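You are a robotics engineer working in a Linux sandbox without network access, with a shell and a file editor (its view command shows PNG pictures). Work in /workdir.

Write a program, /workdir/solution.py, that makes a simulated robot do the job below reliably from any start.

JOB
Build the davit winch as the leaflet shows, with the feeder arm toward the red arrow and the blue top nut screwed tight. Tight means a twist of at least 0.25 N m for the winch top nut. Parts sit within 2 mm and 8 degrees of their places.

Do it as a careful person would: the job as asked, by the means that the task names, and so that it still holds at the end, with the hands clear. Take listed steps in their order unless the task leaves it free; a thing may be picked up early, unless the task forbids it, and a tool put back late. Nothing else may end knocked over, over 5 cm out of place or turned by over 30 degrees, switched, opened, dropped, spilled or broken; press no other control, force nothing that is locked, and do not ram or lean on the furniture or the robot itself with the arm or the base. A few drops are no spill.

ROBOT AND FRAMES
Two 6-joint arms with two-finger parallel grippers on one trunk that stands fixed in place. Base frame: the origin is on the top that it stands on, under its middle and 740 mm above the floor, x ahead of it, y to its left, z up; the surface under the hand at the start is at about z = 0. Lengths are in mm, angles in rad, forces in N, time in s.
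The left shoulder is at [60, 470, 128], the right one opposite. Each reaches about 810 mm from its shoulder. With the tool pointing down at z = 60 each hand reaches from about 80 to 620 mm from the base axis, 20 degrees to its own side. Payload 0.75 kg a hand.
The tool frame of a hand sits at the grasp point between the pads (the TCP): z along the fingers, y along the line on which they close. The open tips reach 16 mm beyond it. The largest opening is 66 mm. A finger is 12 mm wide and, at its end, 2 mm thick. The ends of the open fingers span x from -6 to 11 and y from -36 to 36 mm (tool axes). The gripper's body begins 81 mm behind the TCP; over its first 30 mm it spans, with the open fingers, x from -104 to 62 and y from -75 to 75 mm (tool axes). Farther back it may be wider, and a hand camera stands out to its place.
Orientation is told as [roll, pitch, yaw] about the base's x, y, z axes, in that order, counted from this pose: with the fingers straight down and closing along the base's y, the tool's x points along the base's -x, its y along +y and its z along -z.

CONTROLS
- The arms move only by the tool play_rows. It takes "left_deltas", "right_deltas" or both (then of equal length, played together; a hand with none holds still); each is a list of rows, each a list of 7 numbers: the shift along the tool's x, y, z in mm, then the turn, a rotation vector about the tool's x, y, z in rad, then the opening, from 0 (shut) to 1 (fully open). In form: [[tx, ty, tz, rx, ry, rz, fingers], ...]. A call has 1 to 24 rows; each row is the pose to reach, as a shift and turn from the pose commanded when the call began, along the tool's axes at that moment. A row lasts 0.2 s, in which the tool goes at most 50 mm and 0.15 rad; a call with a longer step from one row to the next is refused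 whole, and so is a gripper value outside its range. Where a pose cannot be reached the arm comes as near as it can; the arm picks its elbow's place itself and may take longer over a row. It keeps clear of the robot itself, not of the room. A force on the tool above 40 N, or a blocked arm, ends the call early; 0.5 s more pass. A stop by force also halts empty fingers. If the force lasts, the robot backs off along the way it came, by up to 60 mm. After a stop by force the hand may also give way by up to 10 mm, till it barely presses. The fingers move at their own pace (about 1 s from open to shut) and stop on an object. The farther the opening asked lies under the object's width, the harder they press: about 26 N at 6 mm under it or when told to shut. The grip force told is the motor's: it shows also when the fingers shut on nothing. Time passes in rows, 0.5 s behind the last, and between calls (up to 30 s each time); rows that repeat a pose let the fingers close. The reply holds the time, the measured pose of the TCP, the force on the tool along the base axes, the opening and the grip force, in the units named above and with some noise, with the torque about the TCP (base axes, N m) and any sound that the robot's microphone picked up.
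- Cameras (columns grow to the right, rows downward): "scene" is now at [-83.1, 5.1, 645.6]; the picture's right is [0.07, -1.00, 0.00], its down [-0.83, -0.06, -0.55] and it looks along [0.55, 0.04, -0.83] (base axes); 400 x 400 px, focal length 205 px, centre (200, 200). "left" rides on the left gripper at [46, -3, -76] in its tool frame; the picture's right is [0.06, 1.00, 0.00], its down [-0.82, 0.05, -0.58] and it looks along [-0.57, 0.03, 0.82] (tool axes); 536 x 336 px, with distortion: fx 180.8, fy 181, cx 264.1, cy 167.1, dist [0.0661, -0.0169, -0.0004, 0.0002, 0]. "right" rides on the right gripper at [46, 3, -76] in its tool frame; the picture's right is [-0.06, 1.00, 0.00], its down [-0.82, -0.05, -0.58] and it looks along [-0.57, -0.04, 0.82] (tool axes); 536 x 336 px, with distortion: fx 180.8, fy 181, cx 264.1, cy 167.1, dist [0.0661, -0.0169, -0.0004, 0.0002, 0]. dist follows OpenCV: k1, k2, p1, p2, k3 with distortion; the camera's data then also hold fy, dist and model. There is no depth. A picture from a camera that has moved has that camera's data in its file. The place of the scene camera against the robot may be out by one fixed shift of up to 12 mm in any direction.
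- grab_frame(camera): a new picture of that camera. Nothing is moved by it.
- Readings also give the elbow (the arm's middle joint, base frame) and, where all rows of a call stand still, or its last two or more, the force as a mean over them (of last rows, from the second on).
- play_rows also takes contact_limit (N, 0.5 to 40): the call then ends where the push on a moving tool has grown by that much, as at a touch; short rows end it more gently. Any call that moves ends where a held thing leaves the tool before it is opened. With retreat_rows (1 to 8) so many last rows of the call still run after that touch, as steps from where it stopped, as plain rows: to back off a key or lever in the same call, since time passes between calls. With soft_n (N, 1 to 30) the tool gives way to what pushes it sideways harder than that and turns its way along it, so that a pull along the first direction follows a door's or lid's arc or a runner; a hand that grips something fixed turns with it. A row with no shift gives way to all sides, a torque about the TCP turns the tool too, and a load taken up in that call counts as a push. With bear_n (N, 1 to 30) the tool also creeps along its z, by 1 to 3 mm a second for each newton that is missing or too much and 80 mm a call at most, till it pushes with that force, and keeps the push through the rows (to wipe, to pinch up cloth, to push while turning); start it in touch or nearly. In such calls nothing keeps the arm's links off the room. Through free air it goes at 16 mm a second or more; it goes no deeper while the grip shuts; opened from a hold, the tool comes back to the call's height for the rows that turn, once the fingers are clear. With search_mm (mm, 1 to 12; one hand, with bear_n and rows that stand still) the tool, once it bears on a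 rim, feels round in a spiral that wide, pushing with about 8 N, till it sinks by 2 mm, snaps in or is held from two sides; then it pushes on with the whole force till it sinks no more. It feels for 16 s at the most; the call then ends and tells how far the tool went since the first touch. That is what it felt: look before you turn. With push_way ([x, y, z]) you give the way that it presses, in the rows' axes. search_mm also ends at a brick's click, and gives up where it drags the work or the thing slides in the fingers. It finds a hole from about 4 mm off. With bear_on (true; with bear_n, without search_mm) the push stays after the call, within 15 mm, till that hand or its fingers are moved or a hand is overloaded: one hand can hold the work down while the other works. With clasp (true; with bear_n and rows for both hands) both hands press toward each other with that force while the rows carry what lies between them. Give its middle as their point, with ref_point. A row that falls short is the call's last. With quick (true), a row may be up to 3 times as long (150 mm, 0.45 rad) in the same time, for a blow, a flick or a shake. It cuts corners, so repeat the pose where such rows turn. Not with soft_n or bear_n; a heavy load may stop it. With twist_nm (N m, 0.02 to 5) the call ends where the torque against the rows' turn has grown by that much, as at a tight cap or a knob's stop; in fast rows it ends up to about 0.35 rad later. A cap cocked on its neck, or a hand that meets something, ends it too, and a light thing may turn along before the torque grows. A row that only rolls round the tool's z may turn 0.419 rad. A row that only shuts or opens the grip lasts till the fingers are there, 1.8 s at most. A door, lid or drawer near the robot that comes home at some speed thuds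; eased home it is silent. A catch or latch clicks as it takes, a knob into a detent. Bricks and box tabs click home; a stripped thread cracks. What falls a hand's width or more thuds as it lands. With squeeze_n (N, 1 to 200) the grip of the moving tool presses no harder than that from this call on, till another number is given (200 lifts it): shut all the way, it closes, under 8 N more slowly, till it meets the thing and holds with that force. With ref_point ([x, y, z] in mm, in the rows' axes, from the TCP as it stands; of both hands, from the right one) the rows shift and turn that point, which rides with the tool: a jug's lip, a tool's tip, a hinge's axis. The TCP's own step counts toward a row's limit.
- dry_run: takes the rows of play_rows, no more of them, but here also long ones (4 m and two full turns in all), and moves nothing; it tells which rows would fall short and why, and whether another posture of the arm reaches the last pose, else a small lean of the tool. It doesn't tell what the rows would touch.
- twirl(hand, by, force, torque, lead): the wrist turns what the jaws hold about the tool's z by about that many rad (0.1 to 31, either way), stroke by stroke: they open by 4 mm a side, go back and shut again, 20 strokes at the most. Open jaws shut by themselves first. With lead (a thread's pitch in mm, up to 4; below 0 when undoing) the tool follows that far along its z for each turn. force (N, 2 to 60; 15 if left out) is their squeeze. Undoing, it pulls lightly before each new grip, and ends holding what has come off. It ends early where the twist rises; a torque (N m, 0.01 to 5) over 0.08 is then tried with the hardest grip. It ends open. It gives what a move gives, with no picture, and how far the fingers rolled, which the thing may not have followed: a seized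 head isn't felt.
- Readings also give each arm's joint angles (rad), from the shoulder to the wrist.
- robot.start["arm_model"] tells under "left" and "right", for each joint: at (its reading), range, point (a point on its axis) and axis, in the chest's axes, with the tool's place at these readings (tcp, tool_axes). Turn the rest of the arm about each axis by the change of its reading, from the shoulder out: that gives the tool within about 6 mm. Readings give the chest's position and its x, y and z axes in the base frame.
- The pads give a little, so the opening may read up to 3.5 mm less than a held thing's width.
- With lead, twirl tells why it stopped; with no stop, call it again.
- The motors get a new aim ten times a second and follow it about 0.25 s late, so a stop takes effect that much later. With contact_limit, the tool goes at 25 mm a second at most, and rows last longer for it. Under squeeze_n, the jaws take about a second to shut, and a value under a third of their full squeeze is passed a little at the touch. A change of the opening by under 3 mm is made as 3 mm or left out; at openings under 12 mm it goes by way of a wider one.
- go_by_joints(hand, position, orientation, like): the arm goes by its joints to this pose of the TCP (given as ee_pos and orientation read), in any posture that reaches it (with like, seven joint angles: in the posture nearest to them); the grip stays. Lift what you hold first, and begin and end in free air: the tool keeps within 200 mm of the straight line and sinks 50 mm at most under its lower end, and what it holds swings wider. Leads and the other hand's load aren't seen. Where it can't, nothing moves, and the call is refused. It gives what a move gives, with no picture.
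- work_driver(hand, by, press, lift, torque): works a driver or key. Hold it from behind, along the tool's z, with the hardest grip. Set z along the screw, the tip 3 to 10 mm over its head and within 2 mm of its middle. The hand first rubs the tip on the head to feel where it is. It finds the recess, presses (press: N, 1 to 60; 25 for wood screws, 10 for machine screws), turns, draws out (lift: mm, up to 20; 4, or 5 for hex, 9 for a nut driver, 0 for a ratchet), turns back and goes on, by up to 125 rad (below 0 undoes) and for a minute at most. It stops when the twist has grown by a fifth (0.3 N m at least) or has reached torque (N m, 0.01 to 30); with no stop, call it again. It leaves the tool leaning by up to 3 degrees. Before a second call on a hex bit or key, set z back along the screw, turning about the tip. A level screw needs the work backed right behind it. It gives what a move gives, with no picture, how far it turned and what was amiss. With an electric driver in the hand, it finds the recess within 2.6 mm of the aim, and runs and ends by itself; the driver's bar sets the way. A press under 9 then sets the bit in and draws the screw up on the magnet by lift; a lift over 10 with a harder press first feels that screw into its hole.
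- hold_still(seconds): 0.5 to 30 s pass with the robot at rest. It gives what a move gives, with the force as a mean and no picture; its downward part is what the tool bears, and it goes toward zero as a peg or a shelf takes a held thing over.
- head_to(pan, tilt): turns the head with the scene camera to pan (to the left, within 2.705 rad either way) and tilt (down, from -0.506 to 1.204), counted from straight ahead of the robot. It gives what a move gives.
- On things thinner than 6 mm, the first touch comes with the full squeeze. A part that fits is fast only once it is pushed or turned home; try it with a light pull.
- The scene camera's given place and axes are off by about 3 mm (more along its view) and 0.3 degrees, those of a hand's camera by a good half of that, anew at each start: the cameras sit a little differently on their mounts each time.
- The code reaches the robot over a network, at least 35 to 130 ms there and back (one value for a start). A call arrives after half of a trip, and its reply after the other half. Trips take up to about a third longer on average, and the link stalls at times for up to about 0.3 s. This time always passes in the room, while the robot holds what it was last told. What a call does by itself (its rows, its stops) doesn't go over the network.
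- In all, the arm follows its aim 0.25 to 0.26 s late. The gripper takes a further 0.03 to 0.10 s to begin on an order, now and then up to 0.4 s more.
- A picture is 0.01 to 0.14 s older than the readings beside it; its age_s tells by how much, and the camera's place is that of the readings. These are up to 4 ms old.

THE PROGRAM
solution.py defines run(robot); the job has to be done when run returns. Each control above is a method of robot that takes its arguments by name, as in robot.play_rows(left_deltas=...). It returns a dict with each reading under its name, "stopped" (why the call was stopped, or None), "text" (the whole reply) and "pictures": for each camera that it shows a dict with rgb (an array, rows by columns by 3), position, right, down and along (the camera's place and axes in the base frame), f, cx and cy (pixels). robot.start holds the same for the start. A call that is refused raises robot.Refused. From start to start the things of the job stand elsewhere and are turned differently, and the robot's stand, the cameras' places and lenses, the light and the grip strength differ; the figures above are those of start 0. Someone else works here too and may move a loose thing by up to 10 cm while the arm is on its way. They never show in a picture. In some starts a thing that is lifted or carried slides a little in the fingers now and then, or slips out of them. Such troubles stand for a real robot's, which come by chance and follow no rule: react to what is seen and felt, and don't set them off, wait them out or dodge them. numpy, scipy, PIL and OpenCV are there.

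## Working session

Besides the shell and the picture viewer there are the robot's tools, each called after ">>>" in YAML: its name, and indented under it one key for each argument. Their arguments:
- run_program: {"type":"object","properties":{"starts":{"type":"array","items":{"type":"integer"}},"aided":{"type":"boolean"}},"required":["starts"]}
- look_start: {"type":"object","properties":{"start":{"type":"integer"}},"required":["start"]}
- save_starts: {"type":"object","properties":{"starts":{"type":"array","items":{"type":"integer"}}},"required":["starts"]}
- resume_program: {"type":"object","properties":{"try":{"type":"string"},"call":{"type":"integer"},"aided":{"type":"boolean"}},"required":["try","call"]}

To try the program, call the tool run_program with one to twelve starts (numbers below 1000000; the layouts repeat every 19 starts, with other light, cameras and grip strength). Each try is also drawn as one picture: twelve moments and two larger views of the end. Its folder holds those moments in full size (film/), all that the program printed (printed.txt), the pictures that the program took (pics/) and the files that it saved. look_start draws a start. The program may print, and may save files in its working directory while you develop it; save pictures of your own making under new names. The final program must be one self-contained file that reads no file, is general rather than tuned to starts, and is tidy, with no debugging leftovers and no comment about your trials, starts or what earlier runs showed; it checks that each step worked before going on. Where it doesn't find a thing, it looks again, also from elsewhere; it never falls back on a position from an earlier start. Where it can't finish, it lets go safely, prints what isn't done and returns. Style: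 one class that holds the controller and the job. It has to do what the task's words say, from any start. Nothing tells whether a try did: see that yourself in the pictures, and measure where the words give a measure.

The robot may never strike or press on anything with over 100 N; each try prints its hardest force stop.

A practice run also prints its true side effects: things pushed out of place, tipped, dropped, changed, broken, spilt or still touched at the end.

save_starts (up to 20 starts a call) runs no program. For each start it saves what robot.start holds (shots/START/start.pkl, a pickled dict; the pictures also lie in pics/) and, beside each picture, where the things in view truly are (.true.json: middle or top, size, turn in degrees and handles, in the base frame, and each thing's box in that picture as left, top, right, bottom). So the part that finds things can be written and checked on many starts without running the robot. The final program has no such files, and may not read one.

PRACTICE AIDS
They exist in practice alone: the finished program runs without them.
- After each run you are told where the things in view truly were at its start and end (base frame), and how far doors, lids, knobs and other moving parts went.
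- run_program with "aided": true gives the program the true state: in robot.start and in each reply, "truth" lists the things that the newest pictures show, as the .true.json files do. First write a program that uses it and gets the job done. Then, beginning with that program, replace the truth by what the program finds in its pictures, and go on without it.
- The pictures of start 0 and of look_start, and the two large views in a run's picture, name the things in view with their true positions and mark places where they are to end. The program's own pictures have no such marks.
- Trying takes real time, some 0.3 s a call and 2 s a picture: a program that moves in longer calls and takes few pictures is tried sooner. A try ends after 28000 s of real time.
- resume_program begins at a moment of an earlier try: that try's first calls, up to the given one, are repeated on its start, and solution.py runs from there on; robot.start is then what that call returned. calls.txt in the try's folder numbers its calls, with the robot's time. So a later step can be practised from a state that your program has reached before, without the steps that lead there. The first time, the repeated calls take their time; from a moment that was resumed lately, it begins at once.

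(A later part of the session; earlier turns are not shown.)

```bash
cd /workdir; cat src/c_shapes.py; cat src/d_find.py | head -150
```

```text
from b_vision import *  #DEV


# ---------------------------------------------------------------- the kit
# A thing's frame has its origin under its axis. Tiers are (radius, bottom, top), rims (radius, level)
# and prisms (counter-clockwise corners, bottom, top).

MAT, TALLEST, BESIDE_MAT = 9.0, 110.0, 60.0
PADS = np.array([3.0, 0.0, 11.5])
LEAFLET = Record(length=420, foot=-96, ridge=50, height=265)
SOCKET, POCKET = 36.25, 36.2
PLATE = [(90, 85), (-90, 85), (-90, -85), (90, -85)]
ARROW = [(86.65, 0), (64.85, 15.3), (64.85, -15.3)]
POCKET_WALL = np.array([(9, 2.3), (-5.5, 5.3), (-8.7, 3), (-8.7, -3), (-5.5, -5.3), (9, -2.3)])
PLATE_TOP, DISC_TOP, POCKET_TOP, SOCKET_TOP, COLLAR_TOP, POST_TOP = 20.2, 36.0, 43.2, 45.2, 66.8, 161.0
PEDESTAL = [(0, 0, 60, PLATE_TOP, 35), (0, 0, 18.1, 35, COLLAR_TOP), (0, 0, 13.9, COLLAR_TOP, 141),
            (0, 0, 12.5, 141, 153), (0, 0, 11, 153, POST_TOP)]


def hexagon(flats):
    return np.array([flats / math.sqrt(3) * heading(math.pi / 6 + k * math.pi / 3)[:2] for k in range(6)])


def toothed(teeth, root, tip, foot, land, height, first):
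    """A gear; foot and land are the shares of a pitch that a tooth takes at root and tip, first is a tooth's angle."""
    pitch = TURN / teeth
    steps = [(root, -foot), (tip, -land), (tip, land), (root, foot)]
    corners = [r * heading(first + (k + share / 2) * pitch)[:2] for k in range(teeth) for r, share in steps]
    return dict(prisms=[(np.array(corners), 0, height)], period=pitch, yaws=5,
                across=first + TURN / 4 + (np.arange(teeth) + 0.5) * pitch)


def shape(height, radius, hold, face, colour, across=np.radians(np.arange(0, 360, 10)), middle=0.0, **more):
    """A kind of part.

    hold:   the level of the fingertips on it, and its width there
    face:   a ring (level, inner and outer radius) by whose colour it is told, and that colour's range
    across: the hand's yaws, in the part's frame, at which the fingers lie well on it; middle is the pads' x
    tilts:  how far the hand may lean when it takes it
    period: the turn after which it looks the same (0 if round); it is sought at so many yaws within that
    rests:  the level at which it lies in the kit, and holder the tiers of what it stands in there
    bulk:   cylinders (x, radius, bottom, top) that take up its room
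    weight: in kg, where it matters to the arm
    shows:  the share of its upper edges that has to show when it is seated
    """
    usual = dict(tiers=[], rims=[], prisms=[], tilts=np.radians([0, 10, 20, 28, 36, 44]), period=0.0, yaws=1, rests=MAT,
                 holder=[], bulk=[(0, radius, 0, height)], weight=0.0, shows=0.45, standing=None, askew=False)
    holds = [Record(yaw=yaw, width=width, x=x) for yaw, width, x in np.broadcast(across, hold[1], middle)]
    return Record(height=height, radius=radius, level=hold[0], holds=holds, face=face, colour=colour,
                  **{**usual, **more})


PAWL = np.array([(8.6, 1.45), (-5.75, 4.9), (-8.5, 2.4), (-8.5, -2.4), (-5.75, -4.9), (8.6, -1.45)])
FEEDER_ARM = np.array([(45.5, -7.4), (45.5, 7.4), (21, 7.4), (21, -7.4)])
JAW_BULK = [(0, 37.5, 0, 4.9), (0, 24, 4.9, 13.6)]
STEEL = [(-0.85, 0.18, 0.01), (1.0, 0.36, 0.18)]
WOOD = [(-0.25, 0.36, -0.26), (0.45, 0.57, -0.08)]
SHAPES = {
    'pawl': shape(19, 9, (9.5, [9.5] * 4 + [17.1] * 2), (19, 0, 3), STEEL, prisms=[(PAWL, 0, 19)], period=TURN,
                  yaws=31, across=np.radians([13.5, -13.5, 166.5, -166.5, 90, -90]), middle=[-3.5] * 4 + [0] * 2,
                  bulk=[(-3.5, 5, 0, 19), (4.5, 4, 0, 19)]),
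    'axle': shape(31, 4, (14, 8), (9.3, 7, 10), WOOD, tiers=[(4.05, 1.4, 30.8)], holder=[(11, 0, 9.3)]),
    'large gear': shape(10, 16.1, (2, 32), (10, 5.5, 12.5), [(-0.9, 0.34, -0.62), (0.6, 0.58, -0.16)],
                        rims=[(4.15, 10)], **toothed(16, 13.6, 16.15, 0.69, 0.32, 10, 0.14)),
    'small gear': shape(10, 11.6, (2, 23), (10, 5.2, 8.5), STEEL,
                        rims=[(4.15, 10)], **toothed(11, 9.1, 11.65, 0.68, 0.32, 10, 0.21)),
    'thrust ring': shape(7.6, 23.5, (1.2, 47), (7.4, 16, 22), [(-0.4, 0.95, -0.2), (0.4, 1.7, 0.12)],
                         tiers=[(23.5, 0, 7.4)], rims=[(14.35, 7.4)]),
    'bearing': shape(15.6, 19.6, (3.5, 39), (15.5, 15.5, 18.5), [(-0.8, 0.1, 0.03), (0.2, 0.35, 0.19)],
                     tiers=[(19.65, 0, 15.5)], rims=[(14.35, 15.5)]),
    'spacer': shape(9, 19, (1.5, 38), (8.9, 15.5, 18), [(0.5, 0.22, 0.0), (1.2, 0.42, 0.16)],
                    tiers=[(19, 0, 8.9)], rims=[(14.35, 8.9)]),
    'drum': shape(79, 59, (64, 56), (79, 21.5, 26.5), STEEL, tiers=[(28, 58, 79)], rims=[(19.92, 79)],
                  bulk=[(0, 59, 0, 42), (0, 48, 42, 53), (0, 28, 53, 79)], weight=0.5),
    'black jaw': shape(13.6, 37, (5.5, 48), (13.4, 16.5, 22.5), [(-0.95, 0.17, 0.07), (-0.35, 0.34, 0.21)],
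                       tiers=[(37, 0, 1.9), (24, 4.9, 13.4)], rims=[(15.2, 13.4)], bulk=JAW_BULK),
    'grey jaw': shape(13.6, 37, (5.5, 48), (13.4, 16.5, 22.5), [(-0.15, 0.17, 0.07), (0.7, 0.34, 0.21)],
                      tiers=[(37.5, 3, 4.9), (24, 4.6, 13.4)], rims=[(14.9, 13.4)], bulk=JAW_BULK),
    'feeder arm': shape(8.3, 21, (2.2, 39.5), (8.3, 15, 19.5), STEEL, tiers=[(20.9, 0, 8.3)], period=TURN, yaws=31,
                        prisms=[(hexagon(24.1), 8.3, 8.3), (FEEDER_ARM, 8.3, 8.3)], rests=38.2, holder=[(18, -29, 0)],
                        bulk=[(0, 21, 0, 8.3), (27, 8, 0, 8.3), (40, 8, -24, 8.3)],
                        across=np.radians([-150, -30, 30, 150])),
    'spindle': shape(97, 10.8, (87.5, 21.6), (34.5, 11, 16.5), WOOD, tiers=[(8.05, 4.2, 85.5), (10.8, 85.5, 96.3)],
                     rims=[(7.85, 97.1)], holder=[(17.9, 0, 34.5)], bulk=[(0, 8, 0, 85.5), (0, 10.8, 85.5, 97)],
                     shows=0.58),
    'top nut': shape(14, 20, (3, 40), (14, 13, 17.5), [(-0.5, -0.25, 0.36), (0.3, 0.18, 0.8)],
                     rims=[(11.6, 14)], **toothed(12, 18.6, 20.1, 0.75, 0.28, 14, 0.19)),
}


def fallen(kind, axis, level, widths, middle, ends=2, slope=0.0, roll=0.0, **more):
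    """A tall part that lies on its side, with its axis at this height and its foot toward x.

    The widths are for the hand behind its head, behind its foot, and on either side. Held in one of the first ways
    (as many as it has ends to stand on), it can be stood up on the end that is ahead of the hand.
    """
    standing, half = SHAPES[kind], SHAPES[kind].height / 2
    lies = pose(rot(1, slope - TURN / 4) @ rot(2, roll), axis * UP) @ pose(p=-half * UP)
    bulk = [(x, min(widths) / 2 + 2, 0, axis + 6) for x in np.linspace(5 - half, half - 5, round(half / 6))]
    form = shape(2 * axis, min(widths) / 2, (level, widths), (axis + 2, 0, 2.5), STEEL,
                 np.radians([0, 180, 90, -90])[:len(widths)], middle, standing=standing, lies=lies, bulk=bulk,
                 ends=ends, tilts=np.radians([10, 28, 36, 44, 50]), **more)
    for hold, turn in zip(form.holds, (np.eye(4), pose(rot(0, math.pi), 2 * half * UP))):
        hold.stands = lies @ turn
    return form


def unheld(kind, **changes):
    """A part that is the right way up but not as it lay in the kit, nor in a holder."""
    return Record(**{**vars(SHAPES[kind]), 'holder': [], **changes})


# The forms that parts may take once they are dropped or knocked over. One that is askew leans or lies on the plate.
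STRAYS = [('pawl', fallen('pawl', 3.42, 0.2, [17.3, 17.3, 19, 19], 0, roll=-1.807, period=TURN, yaws=31)),
          ('axle', fallen('axle', 4.05, 0.2, [8, 8], [-5.5, 5.5], period=TURN / 2, yaws=20)),
          ('spindle', fallen('spindle', 9.55, 4.3, [21.6, 16.1], [-45, -3], 1, slope=0.034, period=TURN, yaws=110)),
          ('axle', unheld('axle', face=(30.8, 0, 3), colour=STEEL)),
          ('spindle', unheld('spindle', face=(96.3, 8, 10), colour=STEEL)),
          *[(kind, unheld(kind, askew=True, rests=15.0))
            for kind, form in SHAPES.items() if form.height < 2 * form.radius]]


def step(kind, x, y, seat, *gates, yaw=0.0):
    """A part's place on the pedestal, and the levels from which it is guided on its way down to it."""
    return Record(kind=kind, seat=upright((x, y, seat), yaw), gates=gates)


POST = (POST_TOP, 153, 141)
STEPS = [step('pawl', 0, POCKET, DISC_TOP, POCKET_TOP), step('pawl', 0, -POCKET, DISC_TOP, POCKET_TOP, yaw=math.pi),
         *[step('axle', side * SOCKET, 0, 36.5, SOCKET_TOP) for side in (1, -1)],
         *[step('large gear', side * SOCKET, 0, 45.8, 67.5) for side in (1, -1)],
         *[step('small gear', side * SOCKET, 0, 55.8, 67.5) for side in (1, -1)],
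         step('thrust ring', 0, 0, 67.8, *POST), step('bearing', 0, 0, 75.6, *POST), step('spacer', 0, 0, 91.8, *POST),
         step('bearing', 0, 0, 100.5, *POST), step('drum', 0, 0, 38.5, POST_TOP, 80),
         step('black jaw', 0, 0, 117.5, *POST), step('grey jaw', 0, 0, 131.2, *POST),
         step('feeder arm', 0, 0, 144.3, POST_TOP, 153), step('spindle', 0, 0, 75.5, POST_TOP),
         step('top nut', 0, 0, 159, 172.5)]
THREAD = Record(pitch=2.0, end=153.0, tight=0.25)


def end_edges(edges, eye, way):
    """What shows of an edge round a thing's top (way 1) or bottom (way -1)."""
    return edges if way * (eye[2] - edges[0, 2]) > 0 else facing(edges, eye)


def prism_edges(corners, low, high, eye):
    if len(corners) > 8 or low == high:
        return loop(corners, high, 3.5, 0.25)
    edges = [end_edges(loop(corners, z, 1.2, 0.2), eye, way) for z, way in ((high, 1), (low, -1))]
    sides = np.roll(corners, -1, 0) - corners
    shows = sides[:, 1] * (eye[0] - corners[:, 0]) - sides[:, 0] * (eye[1] - corners[:, 1]) > 0
    for corner in corners[shows != np.roll(shows, 1)]:
        edges.append(segment([*corner, low], [*corner, high], 12, 0.07))
    return np.vstack(edges)


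def part_outline(form, eye, tiers=()):
    """The edges of a part that show from the eye; further tiers are those of its holder."""
    if form.standing:
        edges = part_outline(form.standing, apply(inverse(form.lies), eye))
        return np.c_[apply(form.lies, edges[:, :3]), edges[:, 3:] @ form.lies[:3, :3].T]
    tiers = list(form.tiers) + list(tiers)
    edges = [rim(radius, z) for radius, z in form.rims] + [prism_edges(*prism, eye) for prism in form.prisms]
    for radius, low, high in tiers:
        edges += [end_edges(rim(radius, high), eye, 1), end_edges(rim(radius, low), eye, -1),
                  flanks(radius, low, high, eye, count=int(np.clip((high - low) / 1.8, 1, 18)))]
    edges = np.vstack(edges)
    hidden = behind(edges[:, :3], eye, [(0, 0, *tier) for tier in tiers])
    for radius, low, high in tiers:
        hidden |= (norm(edges[:, :2]) < radius - 1) & (edges[:, 2] > low - 0.1) & (edges[:, 2] < high - 0.1)
    return edges[~hidden]


PEDESTAL_EDGES = np.vstack(
    [loop(PLATE, PLATE_TOP, 9, 0.06), loop(ARROW, PLATE_TOP, 5), rim(8.35, POST_TOP, count=24),
     rim(10.8, POST_TOP, count=24), rim(18.1, COLLAR_TOP, count=24)]
    + [rim(radius, SOCKET_TOP, (side * SOCKET, 0)) for side in (1, -1) for radius in (4.2, 8.42)]
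    + [loop(side * (POCKET_WALL + (0, POCKET)), POCKET_TOP, 3.5, 0.25) for side in (1, -1)])


def pedestal_outline(eye, covers=()):
    """The edges of the pedestal that show; covers are the cylinders of what stands on or before it."""
    edges = np.vstack([PEDESTAL_EDGES, rim(60, 34.7), facing(rim(60, PLATE_TOP), eye),
                       flanks(18.1, DISC_TOP, COLLAR_TOP, eye, count=6), flanks(13.9, COLLAR_TOP, 141, eye, count=14)])
    hidden = behind(edges[:, :3], eye, PEDESTAL, 0.8)
    for x, y, radius, low, high in covers:
        hidden |= behind(edges[:, :3], eye, [(x, y, radius, low, high)], 1.5)
        hidden |= (norm(edges[:, :2] - (x, y)) < radius + 0.5) & (edges[:, 2] > low - 1) & (edges[:, 2] < high + 0.5)
    return edges[~hidden]


# ---------------------------------------------------------------- the gripper (tool frame)

def finger_outline(gap):
    edges = []
    for side in (1, -1):
        near, far, inner, back, outer = [(x, side * (gap / 2 + y), z) for x, y, z in (
            (8.1, 0, 15.1), (-1.6, 0, 15.1), (-17.6, 4.33, -30.9), (8.1, 2.48, 15.1), (14.6, 14.85, -15.9))]
        edges += [segment(near, far, 6, 0.2), segment(far, inner, 14, 0.05), segment(back, outer, 14, 0.05)]
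    return np.vstack(edges)


FINGER_TIP = np.array([(8.1, 0, 15.1), (-1.6, 0, 15.1), (8.1, 2.5, 15.1), (-17.6, 4.3, -30.9), (14.6, 15, -15.9),
                       (17, 0, -16), (25, 2, -45), (-25, 4, -55)])
FINGER_ROOT = np.array([(16, 9, -16), (14.6, 15, -15.9), (17, 40, -38), (24, 45, -50), (30, 3, -62), (-27, 5, -66),
                        (27, 45, -70)])


def mask_fingers(view, mount, gap):
    for side in (1, -1):
        for piece in (FINGER_TIP, FINGER_ROOT):
            blot(view, apply(inverse(mount), (piece + (0, gap / 2, 0)) * (1, side, 1)), 3)
    view.blind[int(view.centre[1] + 0.85 * view.focal[1]):] = 1
from c_shapes import *  #DEV


# ---------------------------------------------------------------- coarse search in a picture

def from_above(view, centre, z, half, step):
    """The picture redrawn as a map of the level z (rows along y, columns along x), and where it shows anything."""
    ticks = np.arange(-round(half / step), round(half / step) + 1) * step
    places = np.stack([*np.meshgrid(centre[0] + ticks, centre[1] + ticks), np.full((len(ticks),) * 2, z)], -1)
    points = apply(inverse(view.camera), places)
    uv = project(view, points)
    return Record(rgb=sample(view.soft, uv), places=places, step=step, shown=(points[..., 2] > 15) & in_sight(view, uv))


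def greenness(rgb):
    r, g, b = np.moveaxis(rgb, -1, 0)
    return np.clip((g - r) / (g + 6) / 0.12 - 0.4, 0, 1) * (g > 0.92 * b)


def slide(image, kernel):
    return cv2.filter2D(image.astype(np.float32), -1, kernel.astype(np.float32), borderType=cv2.BORDER_CONSTANT)


def spot_pedestal(view, centre, half, yaws):
    """The pose at which grey plate, bronze disc, red arrow and the mat around them match best, and the match."""
    chart = from_above(view, centre, PLATE_TOP + 4, half + 130, 3.0)
    _, warm, red = np.moveaxis(tints(chart.rgb), -1, 0)
    green = greenness(chart.rgb)
    arrow = np.clip((red - 0.55) / 0.3, 0, 1)
    bronze = np.clip((warm - 0.25) / 0.25, 0, 1) * (1 - arrow)
    grey = np.clip(1.5 - (abs(warm) + abs(red)) / 0.3, 0, 1) * (1 - green) * (chart.rgb.mean(-1) > 45)
    ticks = np.arange(-44, 45) * chart.step
    cells = np.stack(np.meshgrid(ticks, ticks), -1)
    best = (-1.0, None)
    for yaw in yaws:
        x, y = np.moveaxis(cells @ rot(2, yaw)[:2, :2], -1, 0)
        beyond, radius = np.maximum(abs(x) - 90, abs(y) - 85), np.hypot(x, y)
        regions = [(bronze, radius < 56, 0.25), (grey, (radius > 66) & (beyond < -2), 0.35),
                   (green, (beyond > 3) & (beyond < 18), 0.3), (arrow, np.hypot(x - 72, y) < 9, 0.1)]
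        match = sum(weight * slide(look * chart.shown, region)
                    / np.maximum(slide(chart.shown, region), 0.6 * region.sum()) for look, region, weight in regions)
        at = np.unravel_index(match.argmax(), match.shape)
        if match[at] > best[0]:
            best = (float(match[at]), upright([*chart.places[at][:2], 0], yaw))
    return best[1], best[0]


def spot_mat(view, pedestal):
    """The mat's pose and half sides, from the green that lies around the pedestal."""
    chart = from_above(view, pedestal[:2, 3], MAT, 600, 4.0)
    green = ((greenness(chart.rgb) > 0.6) & chart.shown).astype(np.uint8)
    green = cv2.morphologyEx(green, cv2.MORPH_OPEN, np.ones((3, 3), np.uint8))
    around = norm(chart.places[..., :2] - pedestal[:2, 3]) < 115
    pieces = cv2.connectedComponents(cv2.dilate(green | around, np.ones((5, 5), np.uint8)))[1]
    mat = (pieces == pieces[around][0]) & (green > 0)
    centre, sides, angle = cv2.minAreaRect(chart.places[mat][:, :2].astype(np.float32))
    return Record(place=upright([*centre, MAT], math.radians(angle)), half=np.array(sides) / 2)


def spot_leaflet(view, mat):
    """The pose at which the standing leaflet's printed face matches best, and the match."""
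    _, warm, red = np.moveaxis(tints(view.soft), -1, 0)
    grey = view.soft.mean(-1)
    level = cv2.blur(grey, (7, 7))
    paper = np.clip((0.36 - warm) / 0.1, 0, 1) * np.clip((red + 0.12) / 0.08, 0, 1) * np.clip(level / 25 - 2, 0, 1)
    printed = paper * np.clip(cv2.blur(abs(grey - level), (7, 7)) / (level + 10) / 0.06, 0, 1)
    looks = np.dstack([printed, paper]).astype(np.float32)
    long, high = np.linspace(-0.95, 0.95, 9), np.linspace(0.05, 0.95, 5)
    inside = block(long, high, (0,))
    outside = np.vstack([block(long, (-0.07, 1.07), (0,)), block((-1.08, 1.08), high, (0,))])
    along, up, _ = np.vstack([inside, outside]).T
    face = np.c_[along * LEAFLET.length / 2, LEAFLET.foot + up * (LEAFLET.ridge - LEAFLET.foot), up * LEAFLET.height]

    def best_of(centre, half, step, yaws):
        ticks = np.arange(-half, half + 1, step)
        places = block(centre[0] + ticks, centre[1] + ticks, (0,))
        matches = []
        for yaw in yaws:
            seen = sample(looks, pixels_of(view, places[:, None] + face @ rot(2, yaw).T))
            fronts = (mat.place[:3, 3] - places) @ heading(yaw - math.pi / 2) > -LEAFLET.foot
            matches.append((seen[:, :len(inside), 0].mean(1) - 0.6 * seen[:, len(inside):, 1].mean(1)) * fronts)
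        i, j = np.unravel_index(np.argmax(matches), np.shape(matches))
        return upright(places[j], yaws[i]), float(matches[i][j])

    place, _ = best_of(mat.place[:2, 3], 440, 20, yaw_of(mat.place) + np.radians(
        [side + off for side in (0, 90, 180, 270) for off in (-8, 0, 8)]))
    place, match = best_of(place[:2, 3], 60, 4, yaw_of(place) + np.radians(np.arange(-8, 8.1, 1)))
    corners = [(side * LEAFLET.length / 2, y, z) for y, z, sides in (
        (LEAFLET.foot, 2, (-1, 1)), (LEAFLET.ridge, LEAFLET.height, (1, -1))) for side in sides]
    edges = np.vstack([segment(a, b, 25, 0.05) for a, b in zip(corners, corners[1:] + corners[:1])])
    place = view.camera @ fit_outline(view, lambda eye: edges, inverse(view.camera) @ place,
                                      spread_of((15, 15, 3), (0.005, 0.005, 0.04)), (5, 4, 3, 2)).pose
    return upright([*place[:2, 3], 0], yaw_of(place)), match


def colour_code(rgb):
    """Brightness, red over green and blue over green, as logarithms."""
    r, g, b = np.moveaxis(np.log(rgb + 8), -1, 0)
    return np.stack([(r + g + b) / 3, r - g, b - g], -1)


def flat_outline(form, eye):
    """Points and directions of the edges by which a part is told, as they fall on the level of its face."""
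    z = form.face[0]
    if not form.standing:
        edges = part_outline(form, 1e4 * UP, form.holder)
        edges = edges[(abs(edges[:, 2] - z) < 0.3) & (edges[:, 5] == 0)]
        return edges[:, :2], edges[:, 3:5]
    edges = part_outline(form, eye)
    a, b = [(eye + (points - eye) * (z - eye[2]) / (points[:, 2:] - eye[2]))[:, :2]
            for points in (edges[:, :3], edges[:, :3] + 0.1 * edges[:, 3:])]
    return a, (b - a) / (norm(b - a)[:, None] + 1e-9)


def spot_part(view, form, place, half, most):
    """The poses, in the plane of this one and within half of it, at which such a part's face matches best."""
    step = 0.8 if max(form.radius, form.yaws / 4) < 18 else 1.25
    z, inner, outer = form.face
    yaws = np.arange(form.yaws) * form.period / form.yaws
    local = Record(**{**vars(view), 'camera': inverse(place) @ view.camera})
    outlines = [flat_outline(form, local.camera[:3, 3] @ rot(2, yaw)) for yaw in yaws]
    size = int(max(norm(points).max() for points, _ in outlines) / step) + 2
    chart = from_above(local, (0, 0), z, half + size * step, step)
    around = from_above(view, place[:2, 3], MAT, half + 90, 4.0)
    mat = around.shown & (greenness(around.rgb) > 0.9)
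    if mat.sum() < 30:
        return []
    code = colour_code(chart.rgb)
    slope = cv2.Sobel(code, -1, 1, 0, scale=0.25 / step) + 1j * cv2.Sobel(code, -1, 0, 1, scale=0.25 / step)
    field = (slope ** 2 * (1, 3, 3)).sum(-1) * chart.shown
    field = cv2.GaussianBlur(np.dstack([field.real, field.imag]) / (abs(field) + 0.012)[..., None], (0, 0), 0.7)
    radius = np.hypot(*np.mgrid[-size:size + 1, -size:size + 1]) * step
    face = (radius >= inner) & (radius <= outer)
    share = slide(chart.shown, face) / face.sum()
    ground = np.median(colour_code(around.rgb[mat]), 0)
    colour = slide((code - ground) * chart.shown[..., None], face) / (face.sum() * np.maximum(share, 0.05))[..., None]
    misfit = norm((colour - np.clip(colour, *form.colour)) * (2, 4, 4))
    best, turn = np.full(share.shape, -1.0), np.zeros(share.shape)
    for yaw, (points, ways) in zip(yaws, outlines):
        R = rot(2, yaw)[:2, :2]
        at, way = np.round(points @ R.T / step).astype(int) + size, ways @ R.T
        kernel = np.zeros(face.shape, complex)
        np.add.at(kernel, (at[:, 1], at[:, 0]), -(way[:, 0] + 1j * way[:, 1]) ** 2 / len(points))
        match = slide(field[..., 0], kernel.real) + slide(field[..., 1], kernel.imag)
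        turn[match > best], best = yaw, np.maximum(best, match)
    best = np.where((share > 0.6) & (norm(chart.places[..., :2]) < half), best - misfit, -1)
    found = []
    while len(found) < most and best.max() > 0.15:
        at = np.unravel_index(best.argmax(), best.shape)
        found.append(Record(place=place @ upright([*chart.places[at][:2], 0], turn[at]), match=best[at]))
```

```bash
cd /workdir; sed -n 151,301p src/d_find.py
```

```text
        best[norm(chart.places - chart.places[at]) < outer + 5] = -1
    return found


def spot_closer(view, form, place):
    """The best matches near a rough one. A part that lies askew is tried leaning every way."""
    face = pose(p=form.face[0] * UP)
    leans = [tilt * heading(way) for tilt in (0.22, 0.42) for way in np.arange(0, TURN, TURN / 8) if form.askew]
    hits = [hit for lean in [(0, 0, 0), *leans]
            for hit in spot_part(view, form, place @ face @ from_vector((0, 0, 0, *lean)) @ inverse(face), 8, 1)]
    return hits[:1] + sorted(hits[1:], key=lambda hit: -hit.match)[:2]


# ---------------------------------------------------------------- how far the arms are from their readings
# The errors are: six joint offsets, the give of five joints under weight, a shift of the arm's foot, six joint
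# offsets that are forgotten as the arm moves on, and the shift and turn of the loose part that is being watched.

ERROR_SPREAD = np.r_[0.02, 0.012, 0.012, 0.035, 0.035, 0.045, np.full(5, 0.006), 14.0, 14.0, 2.0,
                     0.0012, 0.0012, 0.0012, 0.002, 0.002, 0.002, np.zeros(6)]
FOOT, PASSING, WATCHED = slice(11, 14), slice(14, 20), slice(20, 26)


def joint_loads(arm, q):
    """How heavily the arm's own weight bears on each joint; about 1 is usual."""
    tool, points, axes = forward(arm, q)
    places = [(points[1] + points[2]) / 2, (points[2] + points[3]) / 2, (points[3] + tool[:3, 3]) / 2]
    loads = np.zeros(6)
    for place, mass, joints in zip(places, (0.8, 0.7, 1.0), (2, 4, 6)):
        loads[:joints] -= mass * (np.cross(place - points, UP) * axes).sum(1)[:joints]
    return loads / [1, 600, 400, 100, 100, 100]


def joint_errors(arm, q):
    """Matrix that turns the errors into joint angles at this posture."""
    return np.hstack([np.eye(6), np.diag(joint_loads(arm, q))[:, 1:], np.zeros((6, 3)), np.eye(6), np.zeros((6, 6))])


def true_pose(arm, q, read):
    """Where the tool truly is, and how it moves (shift, turn; base axes) with each of the errors."""
    E = joint_errors(arm, q)
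    tool, points, axes = forward(arm, q + E @ arm.errors)
    G = jacobian(tool, points, axes) @ E
    G[:3, FOOT] = np.eye(3)
    return shifted(tool @ inverse(forward(arm, q)[0]) @ read, arm.errors[FOOT]), G


def within_reach(arm, tool):
    """The joint angles for this true pose; where the arm is a little short, the hand leans about the TCP."""
    tool = shifted(tool, -arm.errors[FOOT])
    for _ in range(30):
        wrist = tool[:3, 3] - arm.hand * tool[:3, 2] - arm.shoulder
        if norm(wrist) > arm.upper + arm.fore - 2:
            axis = np.cross(tool[:3, 2], wrist)
            tool = pose(cv2.Rodrigues(0.01 * axis / norm(axis))[0] @ tool[:3, :3], tool[:3, 3])
    return joints_for(arm, tool)


def readings_for(arm, tool):
    """The joint readings at which the tool truly has this pose; None if out of reach."""
    q = within_reach(arm, tool)
    if q is None:
        return None
    guess = q - arm.errors[:6]
    return q - joint_errors(arm, guess) @ arm.errors


def depth_doubt(form, seen_at):
    """A small part's distance is hard to tell from its size: the spread along the ray, in the part's frame."""
    ray = inverse(seen_at)[:3, 3] - form.height / 2 * UP
    along = np.r_[ray * (0.003 + 0.0011 * norm(ray) / max(form.radius, form.height / 3)), 0, 0, 0]
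    return np.outer(along, along)


def play_in_grip(arm, shift, turn):
    """The spread of a held part's pose, from its play about the pads along the tool's axes."""
    carry = adjoint(inverse(arm.grip) @ pose(p=PADS))
    spin = np.max(turn) * (3 if 0 < arm.held.form.period < TURN else 0.5)
    return carry @ spread_of(shift, turn) @ carry.T + spread_of(0.01, (1e-4, 1e-4, spin))


def observe(arm, view, outline, place, reaches, least, first=None, form=None):
    """Fits the pedestal or a part that is expected at place, and refines the errors from it. None if it doesn't fit."""
    tool, G = true_pose(arm, view.joints, view.read)
    camera = tool @ arm.mount
    expected = inverse(camera) @ place
    G = -adjoint(inverse(place) @ pose(p=tool[:3, 3])) @ G
    jitter = adjoint(inverse(place) @ camera)
    noise = jitter @ spread_of(0.1, 0.0007) @ jitter.T
    if form:
        G[:, WATCHED] = np.eye(6)
        noise += depth_doubt(form, expected) + spread_of((0.1, 0.1, 0.15), (0.006, 0.006, 0.01))
    total = G @ arm.doubt @ G.T + noise
    fit = fit_outline(view, outline, expected, total, reaches, None if first is None else inverse(camera) @ first)
    if fit.support < least[0] or fit.count < least[1]:
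        return None
    surprise = np.linalg.solve(total, to_vector(inverse(expected) @ fit.pose))
    gain = np.linalg.solve(total, G @ arm.doubt).T
    fit.errors = arm.errors + arm.doubt @ G.T @ surprise
    fit.doubt = arm.doubt - gain @ (total - 3 * fit.spread @ np.linalg.solve(total + 2 * fit.spread, total)) @ gain.T
    fit.doubt = (fit.doubt + fit.doubt.T) / 2
    fit.place, fit.errors[WATCHED] = place @ from_vector(fit.errors[WATCHED]), 0
    fit.oddness = math.sqrt(max(0.0, surprise @ total @ surprise))
    return fit


def watch_anew(arm, form, doubt):
    """Starts to watch a part whose place is known to about doubt."""
    arm.doubt[WATCHED] = arm.doubt[:, WATCHED] = 0
    rise, lean = (1.5 * doubt, 0.12) if form.askew else (0, 0)
    arm.doubt[WATCHED, WATCHED] = spread_of((doubt, doubt, rise), (lean, lean, 0.15 if form.period else 1e-4))


def forget(arm, travel):
    """The passing errors fade with the angle that the joints have travelled."""
    keep = np.ones(len(ERROR_SPREAD))
    keep[PASSING] = np.exp(-abs(travel) / 0.15 - norm(travel) / 0.6 - 0.02)
    arm.errors = arm.errors * keep
    arm.doubt = arm.doubt * np.outer(keep, keep) + np.diag((1 - keep ** 2) * ERROR_SPREAD ** 2)


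# ---------------------------------------------------------------- how far the joints end from their commands
# For each joint: a constant, the sag under load, the friction, its growth with load, and the sag under a held part.

USUAL_LAGS = np.array([[0, 0, 2.5, 0, 0], [8.5, 15, 13, 8, 12], [0, 0, 7, 0, 6],
                       [0, 0, 4, 0, 0], [1.5, 7, 3.2, 0, 0], [0, 0, 3.5, 0, 0]]) / 1000
LAG_SPREAD = np.array([[1, 0, 1.5, 0, 0], [3, 5, 2, 3, 12], [3, 3, 2, 0, 12],
                       [4, 4, 2, 0, 8], [3, 4, 1.5, 0, 12], [3, 0, 1.5, 0, 0]]) / 1000
LAG_NOISE = np.array([2, 4, 4, 4, 4, 4]) / 1000


def lag_terms(arm, q, way):
    load = joint_loads(arm, q) - (0, 1.1, 0, 0, 0, 0)
    return np.c_[np.ones(6), load, -way * np.ones(6), -way * load, np.full(6, arm.held.form.weight if arm.held else 0)]


def lag_at(arm, q, way):
    """How far each joint ends beyond its command when it gets to q going up (1) or down (-1)."""
    return (lag_terms(arm, q, way) * arm.lags).sum(1)


def learn_lags(arm, lag, moved):
    """Refines the lags of the joints that have just moved freely."""
    terms = lag_terms(arm, arm.q, np.sign(moved))
    for j in np.flatnonzero(abs(moved) > 0.008):
        arm.lag_doubt[j, 0, 0] += 0.0005 ** 2
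        link = arm.lag_doubt[j] @ terms[j]
        total = terms[j] @ link + LAG_NOISE[j] ** 2
        surprise = lag[j] - terms[j] @ arm.lags[j]
        total = max(total, surprise ** 2 / 4)
        arm.lags[j] += link * surprise / total
        arm.lag_doubt[j] -= np.outer(link, link) / total
```

>>> run_program:
  starts: [114,115,116,117,118,119,120,121,122,123,125,127]

```text
start 114: the program ran to its end; ended at 927 s after 734 calls; force stops 0; side effects: none; picture: runs/038_start114/film.png
truly, at the start (base frame, mm): gear axle middle [339.0, -120.0, 25.0], turned 45.0 degrees; large winch gear middle [297.0, -163.0, 14.0], turned 45.0 degrees; small winch gear middle [251.0, -209.0, 14.0], turned 45.0 degrees; gear axle middle [297.0, -78.0, 25.0], turned 45.0 degrees; large winch gear middle [255.0, -120.0, 14.0], turned 45.0 degrees; thrust ring middle [233.0, -28.0, 13.0], turned 45.0 degrees; roller bearing middle [177.0, -85.0, 17.0], turned 45.0 degrees; bearing spacer middle [124.0, -138.0, 14.0], turned 45.0 degrees; roller bearing middle [124.0, -32.0, 17.0], turned 45.0 degrees; winch drum middle [453.0, 240.0, 49.0], turned 45.0 degrees; black tailing jaw middle [544.0, 106.0, 16.0], turned 45.0 degrees; grey tailing jaw middle [619.0, 180.0, 16.0], turned 45.0 degrees; line feeder arm middle [590.0, 300.0, 30.0], turned 45.0 degrees; winch spindle middle [182.0, 30.0, 58.0], turned 45.0 degrees; winch top nut middle [679.0, 240.0, 16.0], turned 45.0 degrees; winch leaflet middle [197.0, 266.0, 133.0], turned 43.0 degrees
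truly, at the end (base frame, mm): winch drum middle [358.0, 73.0, 78.0], turned 23.0 degrees; black tailing jaw middle [357.0, 73.0, 125.0], turned 29.0 degrees; grey tailing jaw middle [357.0, 73.0, 138.0], turned 19.0 degrees; line feeder arm middle [367.0, 83.0, 137.0], turned 44.0 degrees; winch spindle middle [357.0, 74.0, 125.0], turned 61.0 degrees; winch top nut middle [357.0, 74.0, 160.0], turned -44.0 degrees; winch leaflet middle [197.0, 266.0, 133.0], turned 43.0 degrees
The winch is built and its top nut is tight.

start 115: the program ran to its end; ended at 892 s after 745 calls; force stops 0; side effects: none; picture: runs/038_start115/film.png
truly, at the start (base frame, mm): gear axle middle [339.0, -120.0, 25.0], turned 45.0 degrees; large winch gear middle [297.0, -163.0, 14.0], turned 45.0 degrees; small winch gear middle [251.0, -209.0, 14.0], turned 45.0 degrees; gear axle middle [297.0, -78.0, 25.0], turned 45.0 degrees; large winch gear middle [255.0, -120.0, 14.0], turned 45.0 degrees; small winch gear middle [209.0, -166.0, 14.0], turned 45.0 degrees; thrust ring middle [233.0, -28.0, 13.0], turned 45.0 degrees; roller bearing middle [177.0, -85.0, 17.0], turned 45.0 degrees; bearing spacer middle [124.0, -138.0, 14.0], turned 45.0 degrees; roller bearing middle [124.0, -32.0, 17.0], turned 45.0 degrees; winch drum middle [453.0, 240.0, 49.0], turned 45.0 degrees; black tailing jaw middle [544.0, 106.0, 16.0], turned 45.0 degrees; grey tailing jaw middle [619.0, 180.0, 16.0], turned 45.0 degrees; line feeder arm middle [590.0, 300.0, 30.0], turned 45.0 degrees; winch spindle middle [182.0, 30.0, 58.0], turned 45.0 degrees; winch top nut middle [679.0, 240.0, 16.0], turned 45.0 degrees
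truly, at the end (base frame, mm): winch drum middle [357.0, 75.0, 78.0], turned 20.0 degrees; black tailing jaw middle [358.0, 74.0, 125.0], turned 19.0 degrees; grey tailing jaw middle [357.0, 74.0, 138.0], turned 9.0 degrees; line feeder arm middle [368.0, 83.0, 137.0], turned 43.0 degrees; winch spindle middle [357.0, 74.0, 125.0], turned 61.0 degrees; winch top nut middle [357.0, 74.0, 160.0], turned -58.0 degrees; winch leaflet middle [154.0, 250.0, 133.0], turned 44.0 degrees
bearing: it is not where it was
The winch is built and its top nut is tight.

start 116: the program ran to its end; ended at 935 s after 771 calls; force stops 0; side effects: none; picture: runs/038_start116/film.png
truly, at the start (base frame, mm): gear axle middle [339.0, -120.0, 25.0], turned 45.0 degrees; large winch gear middle [297.0, -163.0, 14.0], turned 45.0 degrees; small winch gear middle [251.0, -209.0, 14.0], turned 45.0 degrees; gear axle middle [297.0, -78.0, 25.0], turned 45.0 degrees; large winch gear middle [255.0, -120.0, 14.0], turned 45.0 degrees; thrust ring middle [233.0, -28.0, 13.0], turned 45.0 degrees; roller bearing middle [177.0, -85.0, 17.0], turned 45.0 degrees; bearing spacer middle [124.0, -138.0, 14.0], turned 45.0 degrees; roller bearing middle [124.0, -32.0, 17.0], turned 45.0 degrees; winch drum middle [453.0, 240.0, 49.0], turned 45.0 degrees; black tailing jaw middle [544.0, 106.0, 16.0], turned 45.0 degrees; grey tailing jaw middle [619.0, 180.0, 16.0], turned 45.0 degrees; line feeder arm middle [590.0, 300.0, 30.0], turned 45.0 degrees; winch spindle middle [182.0, 30.0, 58.0], turned 45.0 degrees; winch top nut middle [679.0, 240.0, 16.0], turned 45.0 degrees; winch leaflet middle [151.0, 248.0, 133.0], turned 42.0 degrees
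truly, at the end (base frame, mm): winch drum middle [358.0, 74.0, 78.0], turned 20.0 degrees; black tailing jaw middle [357.0, 75.0, 125.0], turned 20.0 degrees; grey tailing jaw middle [357.0, 75.0, 138.0], turned 29.0 degrees; line feeder arm middle [367.0, 84.0, 137.0], turned 44.0 degrees; winch spindle middle [357.0, 75.0, 125.0], turned 60.0 degrees; winch top nut middle [357.0, 74.0, 160.0], turned 16.0 degrees; winch leaflet middle [151.0, 248.0, 133.0], turned 42.0 degrees
small gear: a move was cut short (None)
The winch is built and its top nut is tight.

start 117: the program ran to its end; ended at 932 s after 763 calls; force stops 0; side effects: none; picture: runs/038_start117/film.png
truly, at the start (base frame, mm): gear axle middle [339.0, -120.0, 25.0], turned 45.0 degrees; large winch gear middle [297.0, -163.0, 14.0], turned 45.0 degrees; small winch gear middle [251.0, -209.0, 14.0], turned 45.0 degrees; gear axle middle [297.0, -78.0, 25.0], turned 45.0 degrees; large winch gear middle [255.0, -120.0, 14.0], turned 45.0 degrees; thrust ring middle [233.0, -28.0, 13.0], turned 45.0 degrees; roller bearing middle [177.0, -85.0, 17.0], turned 45.0 degrees; bearing spacer middle [124.0, -138.0, 14.0], turned 45.0 degrees; roller bearing middle [124.0, -32.0, 17.0], turned 45.0 degrees; winch drum middle [453.0, 240.0, 49.0], turned 45.0 degrees; black tailing jaw middle [544.0, 106.0, 16.0], turned 45.0 degrees; grey tailing jaw middle [619.0, 180.0, 16.0], turned 45.0 degrees; line feeder arm middle [590.0, 300.0, 30.0], turned 45.0 degrees; winch spindle middle [182.0, 30.0, 58.0], turned 45.0 degrees; winch top nut middle [679.0, 240.0, 16.0], turned 45.0 degrees; winch leaflet middle [144.0, 246.0, 133.0], turned 47.0 degrees
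truly, at the end (base frame, mm): winch drum middle [357.0, 74.0, 78.0], turned 20.0 degrees; black tailing jaw middle [358.0, 74.0, 125.0], turned 40.0 degrees; grey tailing jaw middle [357.0, 74.0, 138.0], turned 10.0 degrees; line feeder arm middle [367.0, 84.0, 137.0], turned 44.0 degrees; winch spindle middle [357.0, 75.0, 125.0], turned 61.0 degrees; winch top nut middle [357.0, 74.0, 160.0], turned -85.0 degrees; winch leaflet middle [144.0, 246.0, 133.0], turned 47.0 degrees
large gear: it is not where it was
The winch is built and its top nut is tight.

start 118: the simulator could not run this start; take another

start 119: the simulator could not run this start; take another

start 120: the program ran to its end; ended at 926 s after 771 calls; force stops 0; side effects: none; picture: runs/038_start120/film.png
truly, at the start (base frame, mm): large winch gear middle [297.0, -163.0, 14.0], turned 45.0 degrees; large winch gear middle [255.0, -120.0, 14.0], turned 45.0 degrees; thrust ring middle [233.0, -28.0, 13.0], turned 45.0 degrees; roller bearing middle [177.0, -85.0, 17.0], turned 45.0 degrees; bearing spacer middle [124.0, -138.0, 14.0], turned 45.0 degrees; roller bearing middle [124.0, -32.0, 17.0], turned 45.0 degrees; winch drum middle [453.0, 240.0, 49.0], turned 45.0 degrees; black tailing jaw middle [544.0, 106.0, 16.0], turned 45.0 degrees; grey tailing jaw middle [619.0, 180.0, 16.0], turned 45.0 degrees; line feeder arm middle [590.0, 300.0, 30.0], turned 45.0 degrees; winch spindle middle [182.0, 30.0, 58.0], turned 45.0 degrees; winch top nut middle [679.0, 240.0, 16.0], turned 45.0 degrees; winch pedestal middle [357.0, 74.0, 85.0], turned 45.0 degrees; winch leaflet middle [154.0, 251.0, 133.0], turned 46.0 degrees; winch kit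 board middle [375.0, 57.0, 22.0], turned 45.0 degrees
truly, at the end (base frame, mm): winch drum middle [357.0, 75.0, 78.0], turned 20.0 degrees; black tailing jaw middle [357.0, 74.0, 125.0], turned 20.0 degrees; grey tailing jaw middle [357.0, 75.0, 138.0], turned 10.0 degrees; line feeder arm middle [367.0, 84.0, 137.0], turned 43.0 degrees; winch spindle middle [357.0, 75.0, 125.0], turned 61.0 degrees; winch top nut middle [357.0, 74.0, 160.0], turned 32.0 degrees; winch leaflet middle [154.0, 251.0, 133.0], turned 46.0 degrees
pawl: it is not where it was
The winch is built and its top nut is tight.

start 121: the program ran to its end; ended at 968 s after 753 calls; force stops 0; side effects: none; picture: runs/038_start121/film.png
truly, at the start (base frame, mm): gear axle middle [339.0, -120.0, 25.0], turned 45.0 degrees; large winch gear middle [297.0, -163.0, 14.0], turned 45.0 degrees; small winch gear middle [251.0, -209.0, 14.0], turned 45.0 degrees; gear axle middle [297.0, -78.0, 25.0], turned 45.0 degrees; large winch gear middle [255.0, -120.0, 14.0], turned 45.0 degrees; small winch gear middle [209.0, -166.0, 14.0], turned 45.0 degrees; thrust ring middle [233.0, -28.0, 13.0], turned 45.0 degrees; roller bearing middle [177.0, -85.0, 17.0], turned 45.0 degrees; bearing spacer middle [124.0, -138.0, 14.0], turned 45.0 degrees; roller bearing middle [124.0, -32.0, 17.0], turned 45.0 degrees; winch drum middle [453.0, 240.0, 49.0], turned 45.0 degrees; black tailing jaw middle [544.0, 106.0, 16.0], turned 45.0 degrees; grey tailing jaw middle [619.0, 180.0, 16.0], turned 45.0 degrees; line feeder arm middle [590.0, 300.0, 30.0], turned 45.0 degrees; winch spindle middle [182.0, 30.0, 58.0], turned 45.0 degrees; winch top nut middle [679.0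, 240.0, 16.0], turned 45.0 degrees
truly, at the end (base frame, mm): winch drum middle [358.0, 74.0, 78.0], turned 19.0 degrees; black tailing jaw middle [357.0, 74.0, 125.0], turned 19.0 degrees; grey tailing jaw middle [357.0, 75.0, 138.0], turned 8.0 degrees; line feeder arm middle [367.0, 84.0, 137.0], turned 42.0 degrees; winch spindle middle [357.0, 75.0, 125.0], turned 61.0 degrees; winch top nut middle [357.0, 74.0, 160.0], turned 44.0 degrees; winch leaflet middle [164.0, 252.0, 133.0], turned 44.0 degrees
The winch is built and its top nut is tight.

start 122: the program ran to its end; ended at 884 s after 750 calls; force stops 0; side effects: none; picture: runs/038_start122/film.png
truly, at the start (base frame, mm): gear axle middle [339.0, -120.0, 25.0], turned 45.0 degrees; large winch gear middle [297.0, -163.0, 14.0], turned 45.0 degrees; small winch gear middle [251.0, -209.0, 14.0], turned 45.0 degrees; gear axle middle [297.0, -78.0, 25.0], turned 45.0 degrees; large winch gear middle [255.0, -120.0, 14.0], turned 45.0 degrees; small winch gear middle [209.0, -166.0, 14.0], turned 45.0 degrees; thrust ring middle [233.0, -28.0, 13.0], turned 45.0 degrees; roller bearing middle [177.0, -85.0, 17.0], turned 45.0 degrees; bearing spacer middle [124.0, -138.0, 14.0], turned 45.0 degrees; roller bearing middle [124.0, -32.0, 17.0], turned 45.0 degrees; winch drum middle [453.0, 240.0, 49.0], turned 45.0 degrees; black tailing jaw middle [544.0, 106.0, 16.0], turned 45.0 degrees; grey tailing jaw middle [619.0, 180.0, 16.0], turned 45.0 degrees; line feeder arm middle [590.0, 300.0, 30.0], turned 45.0 degrees; winch spindle middle [182.0, 30.0, 58.0], turned 45.0 degrees; winch top nut middle [679.0, 240.0, 16.0], turned 45.0 degrees
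truly, at the end (base frame, mm): winch drum middle [357.0, 74.0, 78.0], turned 20.0 degrees; black tailing jaw middle [357.0, 74.0, 125.0], turned 19.0 degrees; grey tailing jaw middle [357.0, 75.0, 138.0], turned 10.0 degrees; line feeder arm middle [367.0, 84.0, 137.0], turned 43.0 degrees; winch spindle middle [357.0, 75.0, 125.0], turned 60.0 degrees; winch top nut middle [357.0, 74.0, 160.0], turned -44.0 degrees; winch leaflet middle [156.0, 245.0, 133.0], turned 44.0 degrees
truly, parts that move: blue mailer front wall turns from 90 (shut) to 0 (open) degrees: 0 at the start, 0 to 0 on the way, 0 at the end
large gear: the part is not where it was
The winch is built and its top nut is tight.

start 123: the program ran to its end; ended at 4442 s after 1779 calls; force stops 0; side effects: none; picture: runs/038_start123/film.png
truly, at the start (base frame, mm): gear axle middle [339.0, -120.0, 25.0], turned 45.0 degrees; large winch gear middle [297.0, -163.0, 14.0], turned 45.0 degrees; small winch gear middle [251.0, -209.0, 14.0], turned 45.0 degrees; winch pawl middle [209.0, -251.0, 19.0], turned 45.0 degrees; gear axle middle [297.0, -78.0, 25.0], turned 45.0 degrees; large winch gear middle [255.0, -120.0, 14.0], turned 45.0 degrees; small winch gear middle [209.0, -166.0, 14.0], turned 45.0 degrees; thrust ring middle [233.0, -28.0, 13.0], turned 45.0 degrees; roller bearing middle [177.0, -85.0, 17.0], turned 45.0 degrees; bearing spacer middle [124.0, -138.0, 14.0], turned 45.0 degrees; roller bearing middle [124.0, -32.0, 17.0], turned 45.0 degrees; winch drum middle [453.0, 240.0, 49.0], turned 45.0 degrees; black tailing jaw middle [544.0, 106.0, 16.0], turned 45.0 degrees; grey tailing jaw middle [619.0, 180.0, 16.0], turned 45.0 degrees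; line feeder arm middle [590.0, 300.0, 30.0], turned 45.0 degrees; winch spindle middle [182.0, 30.0, 58.0], turned 45.0 degrees
truly, at the end (base frame, mm): large winch gear middle [297.0, -163.0, 14.0], turned 45.0 degrees; small winch gear middle [251.0, -209.0, 14.0], turned 45.0 degrees; large winch gear middle [255.0, -120.0, 14.0], turned 45.0 degrees; small winch gear middle [209.0, -166.0, 14.0], turned 45.0 degrees; thrust ring middle [233.0, -28.0, 13.0], turned 45.0 degrees; roller bearing middle [177.0, -85.0, 17.0], turned 45.0 degrees; bearing spacer middle [124.0, -138.0, 14.0], turned 45.0 degrees; roller bearing middle [124.0, -32.0, 17.0], turned 45.0 degrees; winch drum middle [453.0, 240.0, 49.0], turned 45.0 degrees; black tailing jaw middle [545.0, 106.0, 16.0], turned 45.0 degrees; grey tailing jaw middle [619.0, 180.0, 16.0], turned 45.0 degrees; line feeder arm middle [590.0, 300.0, 30.0], turned 45.0 degrees; winch spindle middle [182.0, 31.0, 58.0], turned 43.0 degrees; winch top nut middle [679.0, 240.0, 16.0], turned 45.0 degrees; winch leaflet middle [160.0, 233.0, 133.0], turned 46.0 degrees
pawl: the fingers missed it
pawl: the fingers missed it
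pawl: it is not where it was
pawl: it is not where it was
pawl: it is not where it was
pawl: it is not where it was
pawl: it is not where it was
pawl: it is not where it was
pawl: it is not where it was
Stopped (it could not be fitted). Not done: fit the pawl, fit the axle, fit the axle, fit the large gear, fit the large gear, fit the small gear, fit the small gear, fit the thrust ring, fit the bearing, fit the spacer, fit the bearing, fit the drum, fit the black jaw, fit the grey jaw, fit the feeder arm, fit the spindle, fit the top nut, tighten the top nut.

start 125: the simulator could not run this start; take another

start 127: the program ran to its end; ended at 1690 s after 848 calls; force stops 0; side effects: none; picture: runs/038_start127/film.png
truly, at the start (base frame, mm): gear axle middle [339.0, -120.0, 25.0], turned 45.0 degrees; large winch gear middle [297.0, -163.0, 14.0], turned 45.0 degrees; small winch gear middle [251.0, -209.0, 14.0], turned 45.0 degrees; gear axle middle [297.0, -78.0, 25.0], turned 45.0 degrees; large winch gear middle [255.0, -120.0, 14.0], turned 45.0 degrees; small winch gear middle [209.0, -166.0, 14.0], turned 45.0 degrees; thrust ring middle [233.0, -28.0, 13.0], turned 45.0 degrees; roller bearing middle [177.0, -85.0, 17.0], turned 45.0 degrees; bearing spacer middle [124.0, -138.0, 14.0], turned 45.0 degrees; roller bearing middle [124.0, -32.0, 17.0], turned 45.0 degrees; winch drum middle [453.0, 240.0, 49.0], turned 45.0 degrees; black tailing jaw middle [544.0, 106.0, 16.0], turned 45.0 degrees; grey tailing jaw middle [619.0, 180.0, 16.0], turned 45.0 degrees; line feeder arm middle [590.0, 300.0, 30.0], turned 45.0 degrees; winch spindle middle [182.0, 30.0, 58.0], turned 45.0 degrees; winch top nut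 middle [679.0, 240.0, 16.0], turned 45.0 degrees
truly, at the end (base frame, mm): winch drum middle [358.0, 74.0, 78.0], turned 20.0 degrees; black tailing jaw middle [358.0, 74.0, 125.0], turned 23.0 degrees; grey tailing jaw middle [357.0, 74.0, 138.0], turned 20.0 degrees; line feeder arm middle [564.0, 304.0, 26.0], turned 67.0 degrees; winch spindle middle [182.0, 31.0, 58.0], turned 40.0 degrees; winch top nut middle [679.0, 240.0, 16.0], turned 45.0 degrees; winch leaflet middle [178.0, 251.0, 133.0], turned 43.0 degrees
truly, parts that move: blue mailer front wall turns from 90 (shut) to 0 (open) degrees: 0 at the start, 0 to 0 on the way, 0 at the end
feeder arm: it slipped out of the fingers
Stopped (it is not found). Not done: fit the feeder arm, fit the spindle, fit the top nut, tighten the top nut.
```

```bash
cd /workdir; ls runs/038_start123 runs/038_start127; ls runs/038_start123/pics | wc -l; ls runs/038_start123/pics | head -130 | grep png | tr '\n' ' '; echo; sed -n 25,130p runs/038_start123/calls.txt | awk '{printf "%s:%s:%s ", $1,$2,substr($4,1,4)}'; df -h /workdir | tail -1
```

```text
runs/038_start123:
calls.txt
film
film.png
pics
printed.txt
solution.py

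runs/038_start127:
calls.txt
film
film.png
pics
printed.txt
solution.py
1680
000_left.png 000_right.png 000_scene.png 006_scene.png 008_left.png 011_left.png 013_left.png 018_right.png 020_right.png 023_right.png 024_left.png 025_right.png 027_right.png 030_right.png 034_left.png 037_left.png 039_left.png 042_left.png 045_left.png 049_right.png 051_right.png 053_right.png 055_right.png 060_left.png 061_right.png 064_right.png 067_right.png 069_right.png 071_right.png 073_right.png 078_left.png 079_right.png 082_right.png 085_right.png 087_right.png 089_right.png 091_right.png 095_right.png 097_right.png 099_right.png 1001_right.png 1003_right.png 1005_right.png 1007_right.png 1009_right.png 1011_right.png 1013_right.png 1015_right.png 1018_left.png 1020_left.png 1022_left.png 1024_left.png 1026_left.png 1029_left.png 102_right.png 1032_right.png 1035_left.png 1037_left.png 1039_left.png 1040_left.png 1041_right.png 1043_left.png 1045_left.png 1047_left.png 1049_left.png 
25:52.0:play 26:54.9:play 27:54.9:grab 28:59.9:play 29:60.0:grab 30:63.3:play 31:63.4:grab 32:67.5:play 33:67.6:grab 34:72.7:play 35:72.8:grab 36:77.5:play 37:81.2:play 38:81.2:grab 39:82.9:play 40:83.0:grab 41:84.4:play 42:84.5:grab 43:85.7:play 44:85.8:grab 45:87.4:play 46:88.6:play 47:90.2:play 48:90.3:grab 49:90.8:grab 50:94.3:play 51:94.4:grab 52:102.3:play 53:102.4:grab 54:104.2:play 55:104.2:grab 56:105.7:play 57:105.8:grab 58:107.2:play 59:107.3:grab 60:109.1:play 61:110.3:play 62:111.9:play 63:111.9:grab 64:112.4:grab 65:117.8:play 66:117.9:grab 67:127.6:play 68:127.7:grab 69:129.4:play 70:129.5:grab 71:130.9:play 72:131.0:grab 73:132.2:play 74:132.3:grab 75:134.1:play 76:135.5:play 77:135.5:grab 78:140.5:play 79:140.6:grab 80:142.2:play 81:142.3:grab 82:143.8:play 83:143.9:grab 84:145.3:play 85:145.4:grab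 86:146.2:play 87:147.4:play 88:149.0:play 89:153.2:play 90:158.5:play 91:158.5:grab 92:160.2:play 93:160.3:grab 94:160.7:grab 95:163.1:play 96:163.2:grab 97:173.4:play 98:178.9:play 99:180.1:play 100:180.2:grab 101:182.6:play 102:182.7:grab 103:184.4:play 104:184.5:grab 105:185.9:play 106:186.0:grab 107:187.2:play 108:187.2:grab 109:188.9:play 110:190.3:play 111:190.3:grab 112:195.8:play 113:197.4:play 114:197.5:grab 115:199.1:play 116:199.2:grab 117:200.7:play 118:200.7:grab 119:202.1:play 120:202.2:grab 121:203.0:play 122:204.2:play 123:205.6:play 124:211.5:play 125:214.9:play 126:215.0:grab 127:217.0:play 128:217.1:grab 129:218.6:play 130:218.6:grab /dev/vda        252G  9.6G   72G  12% /
```

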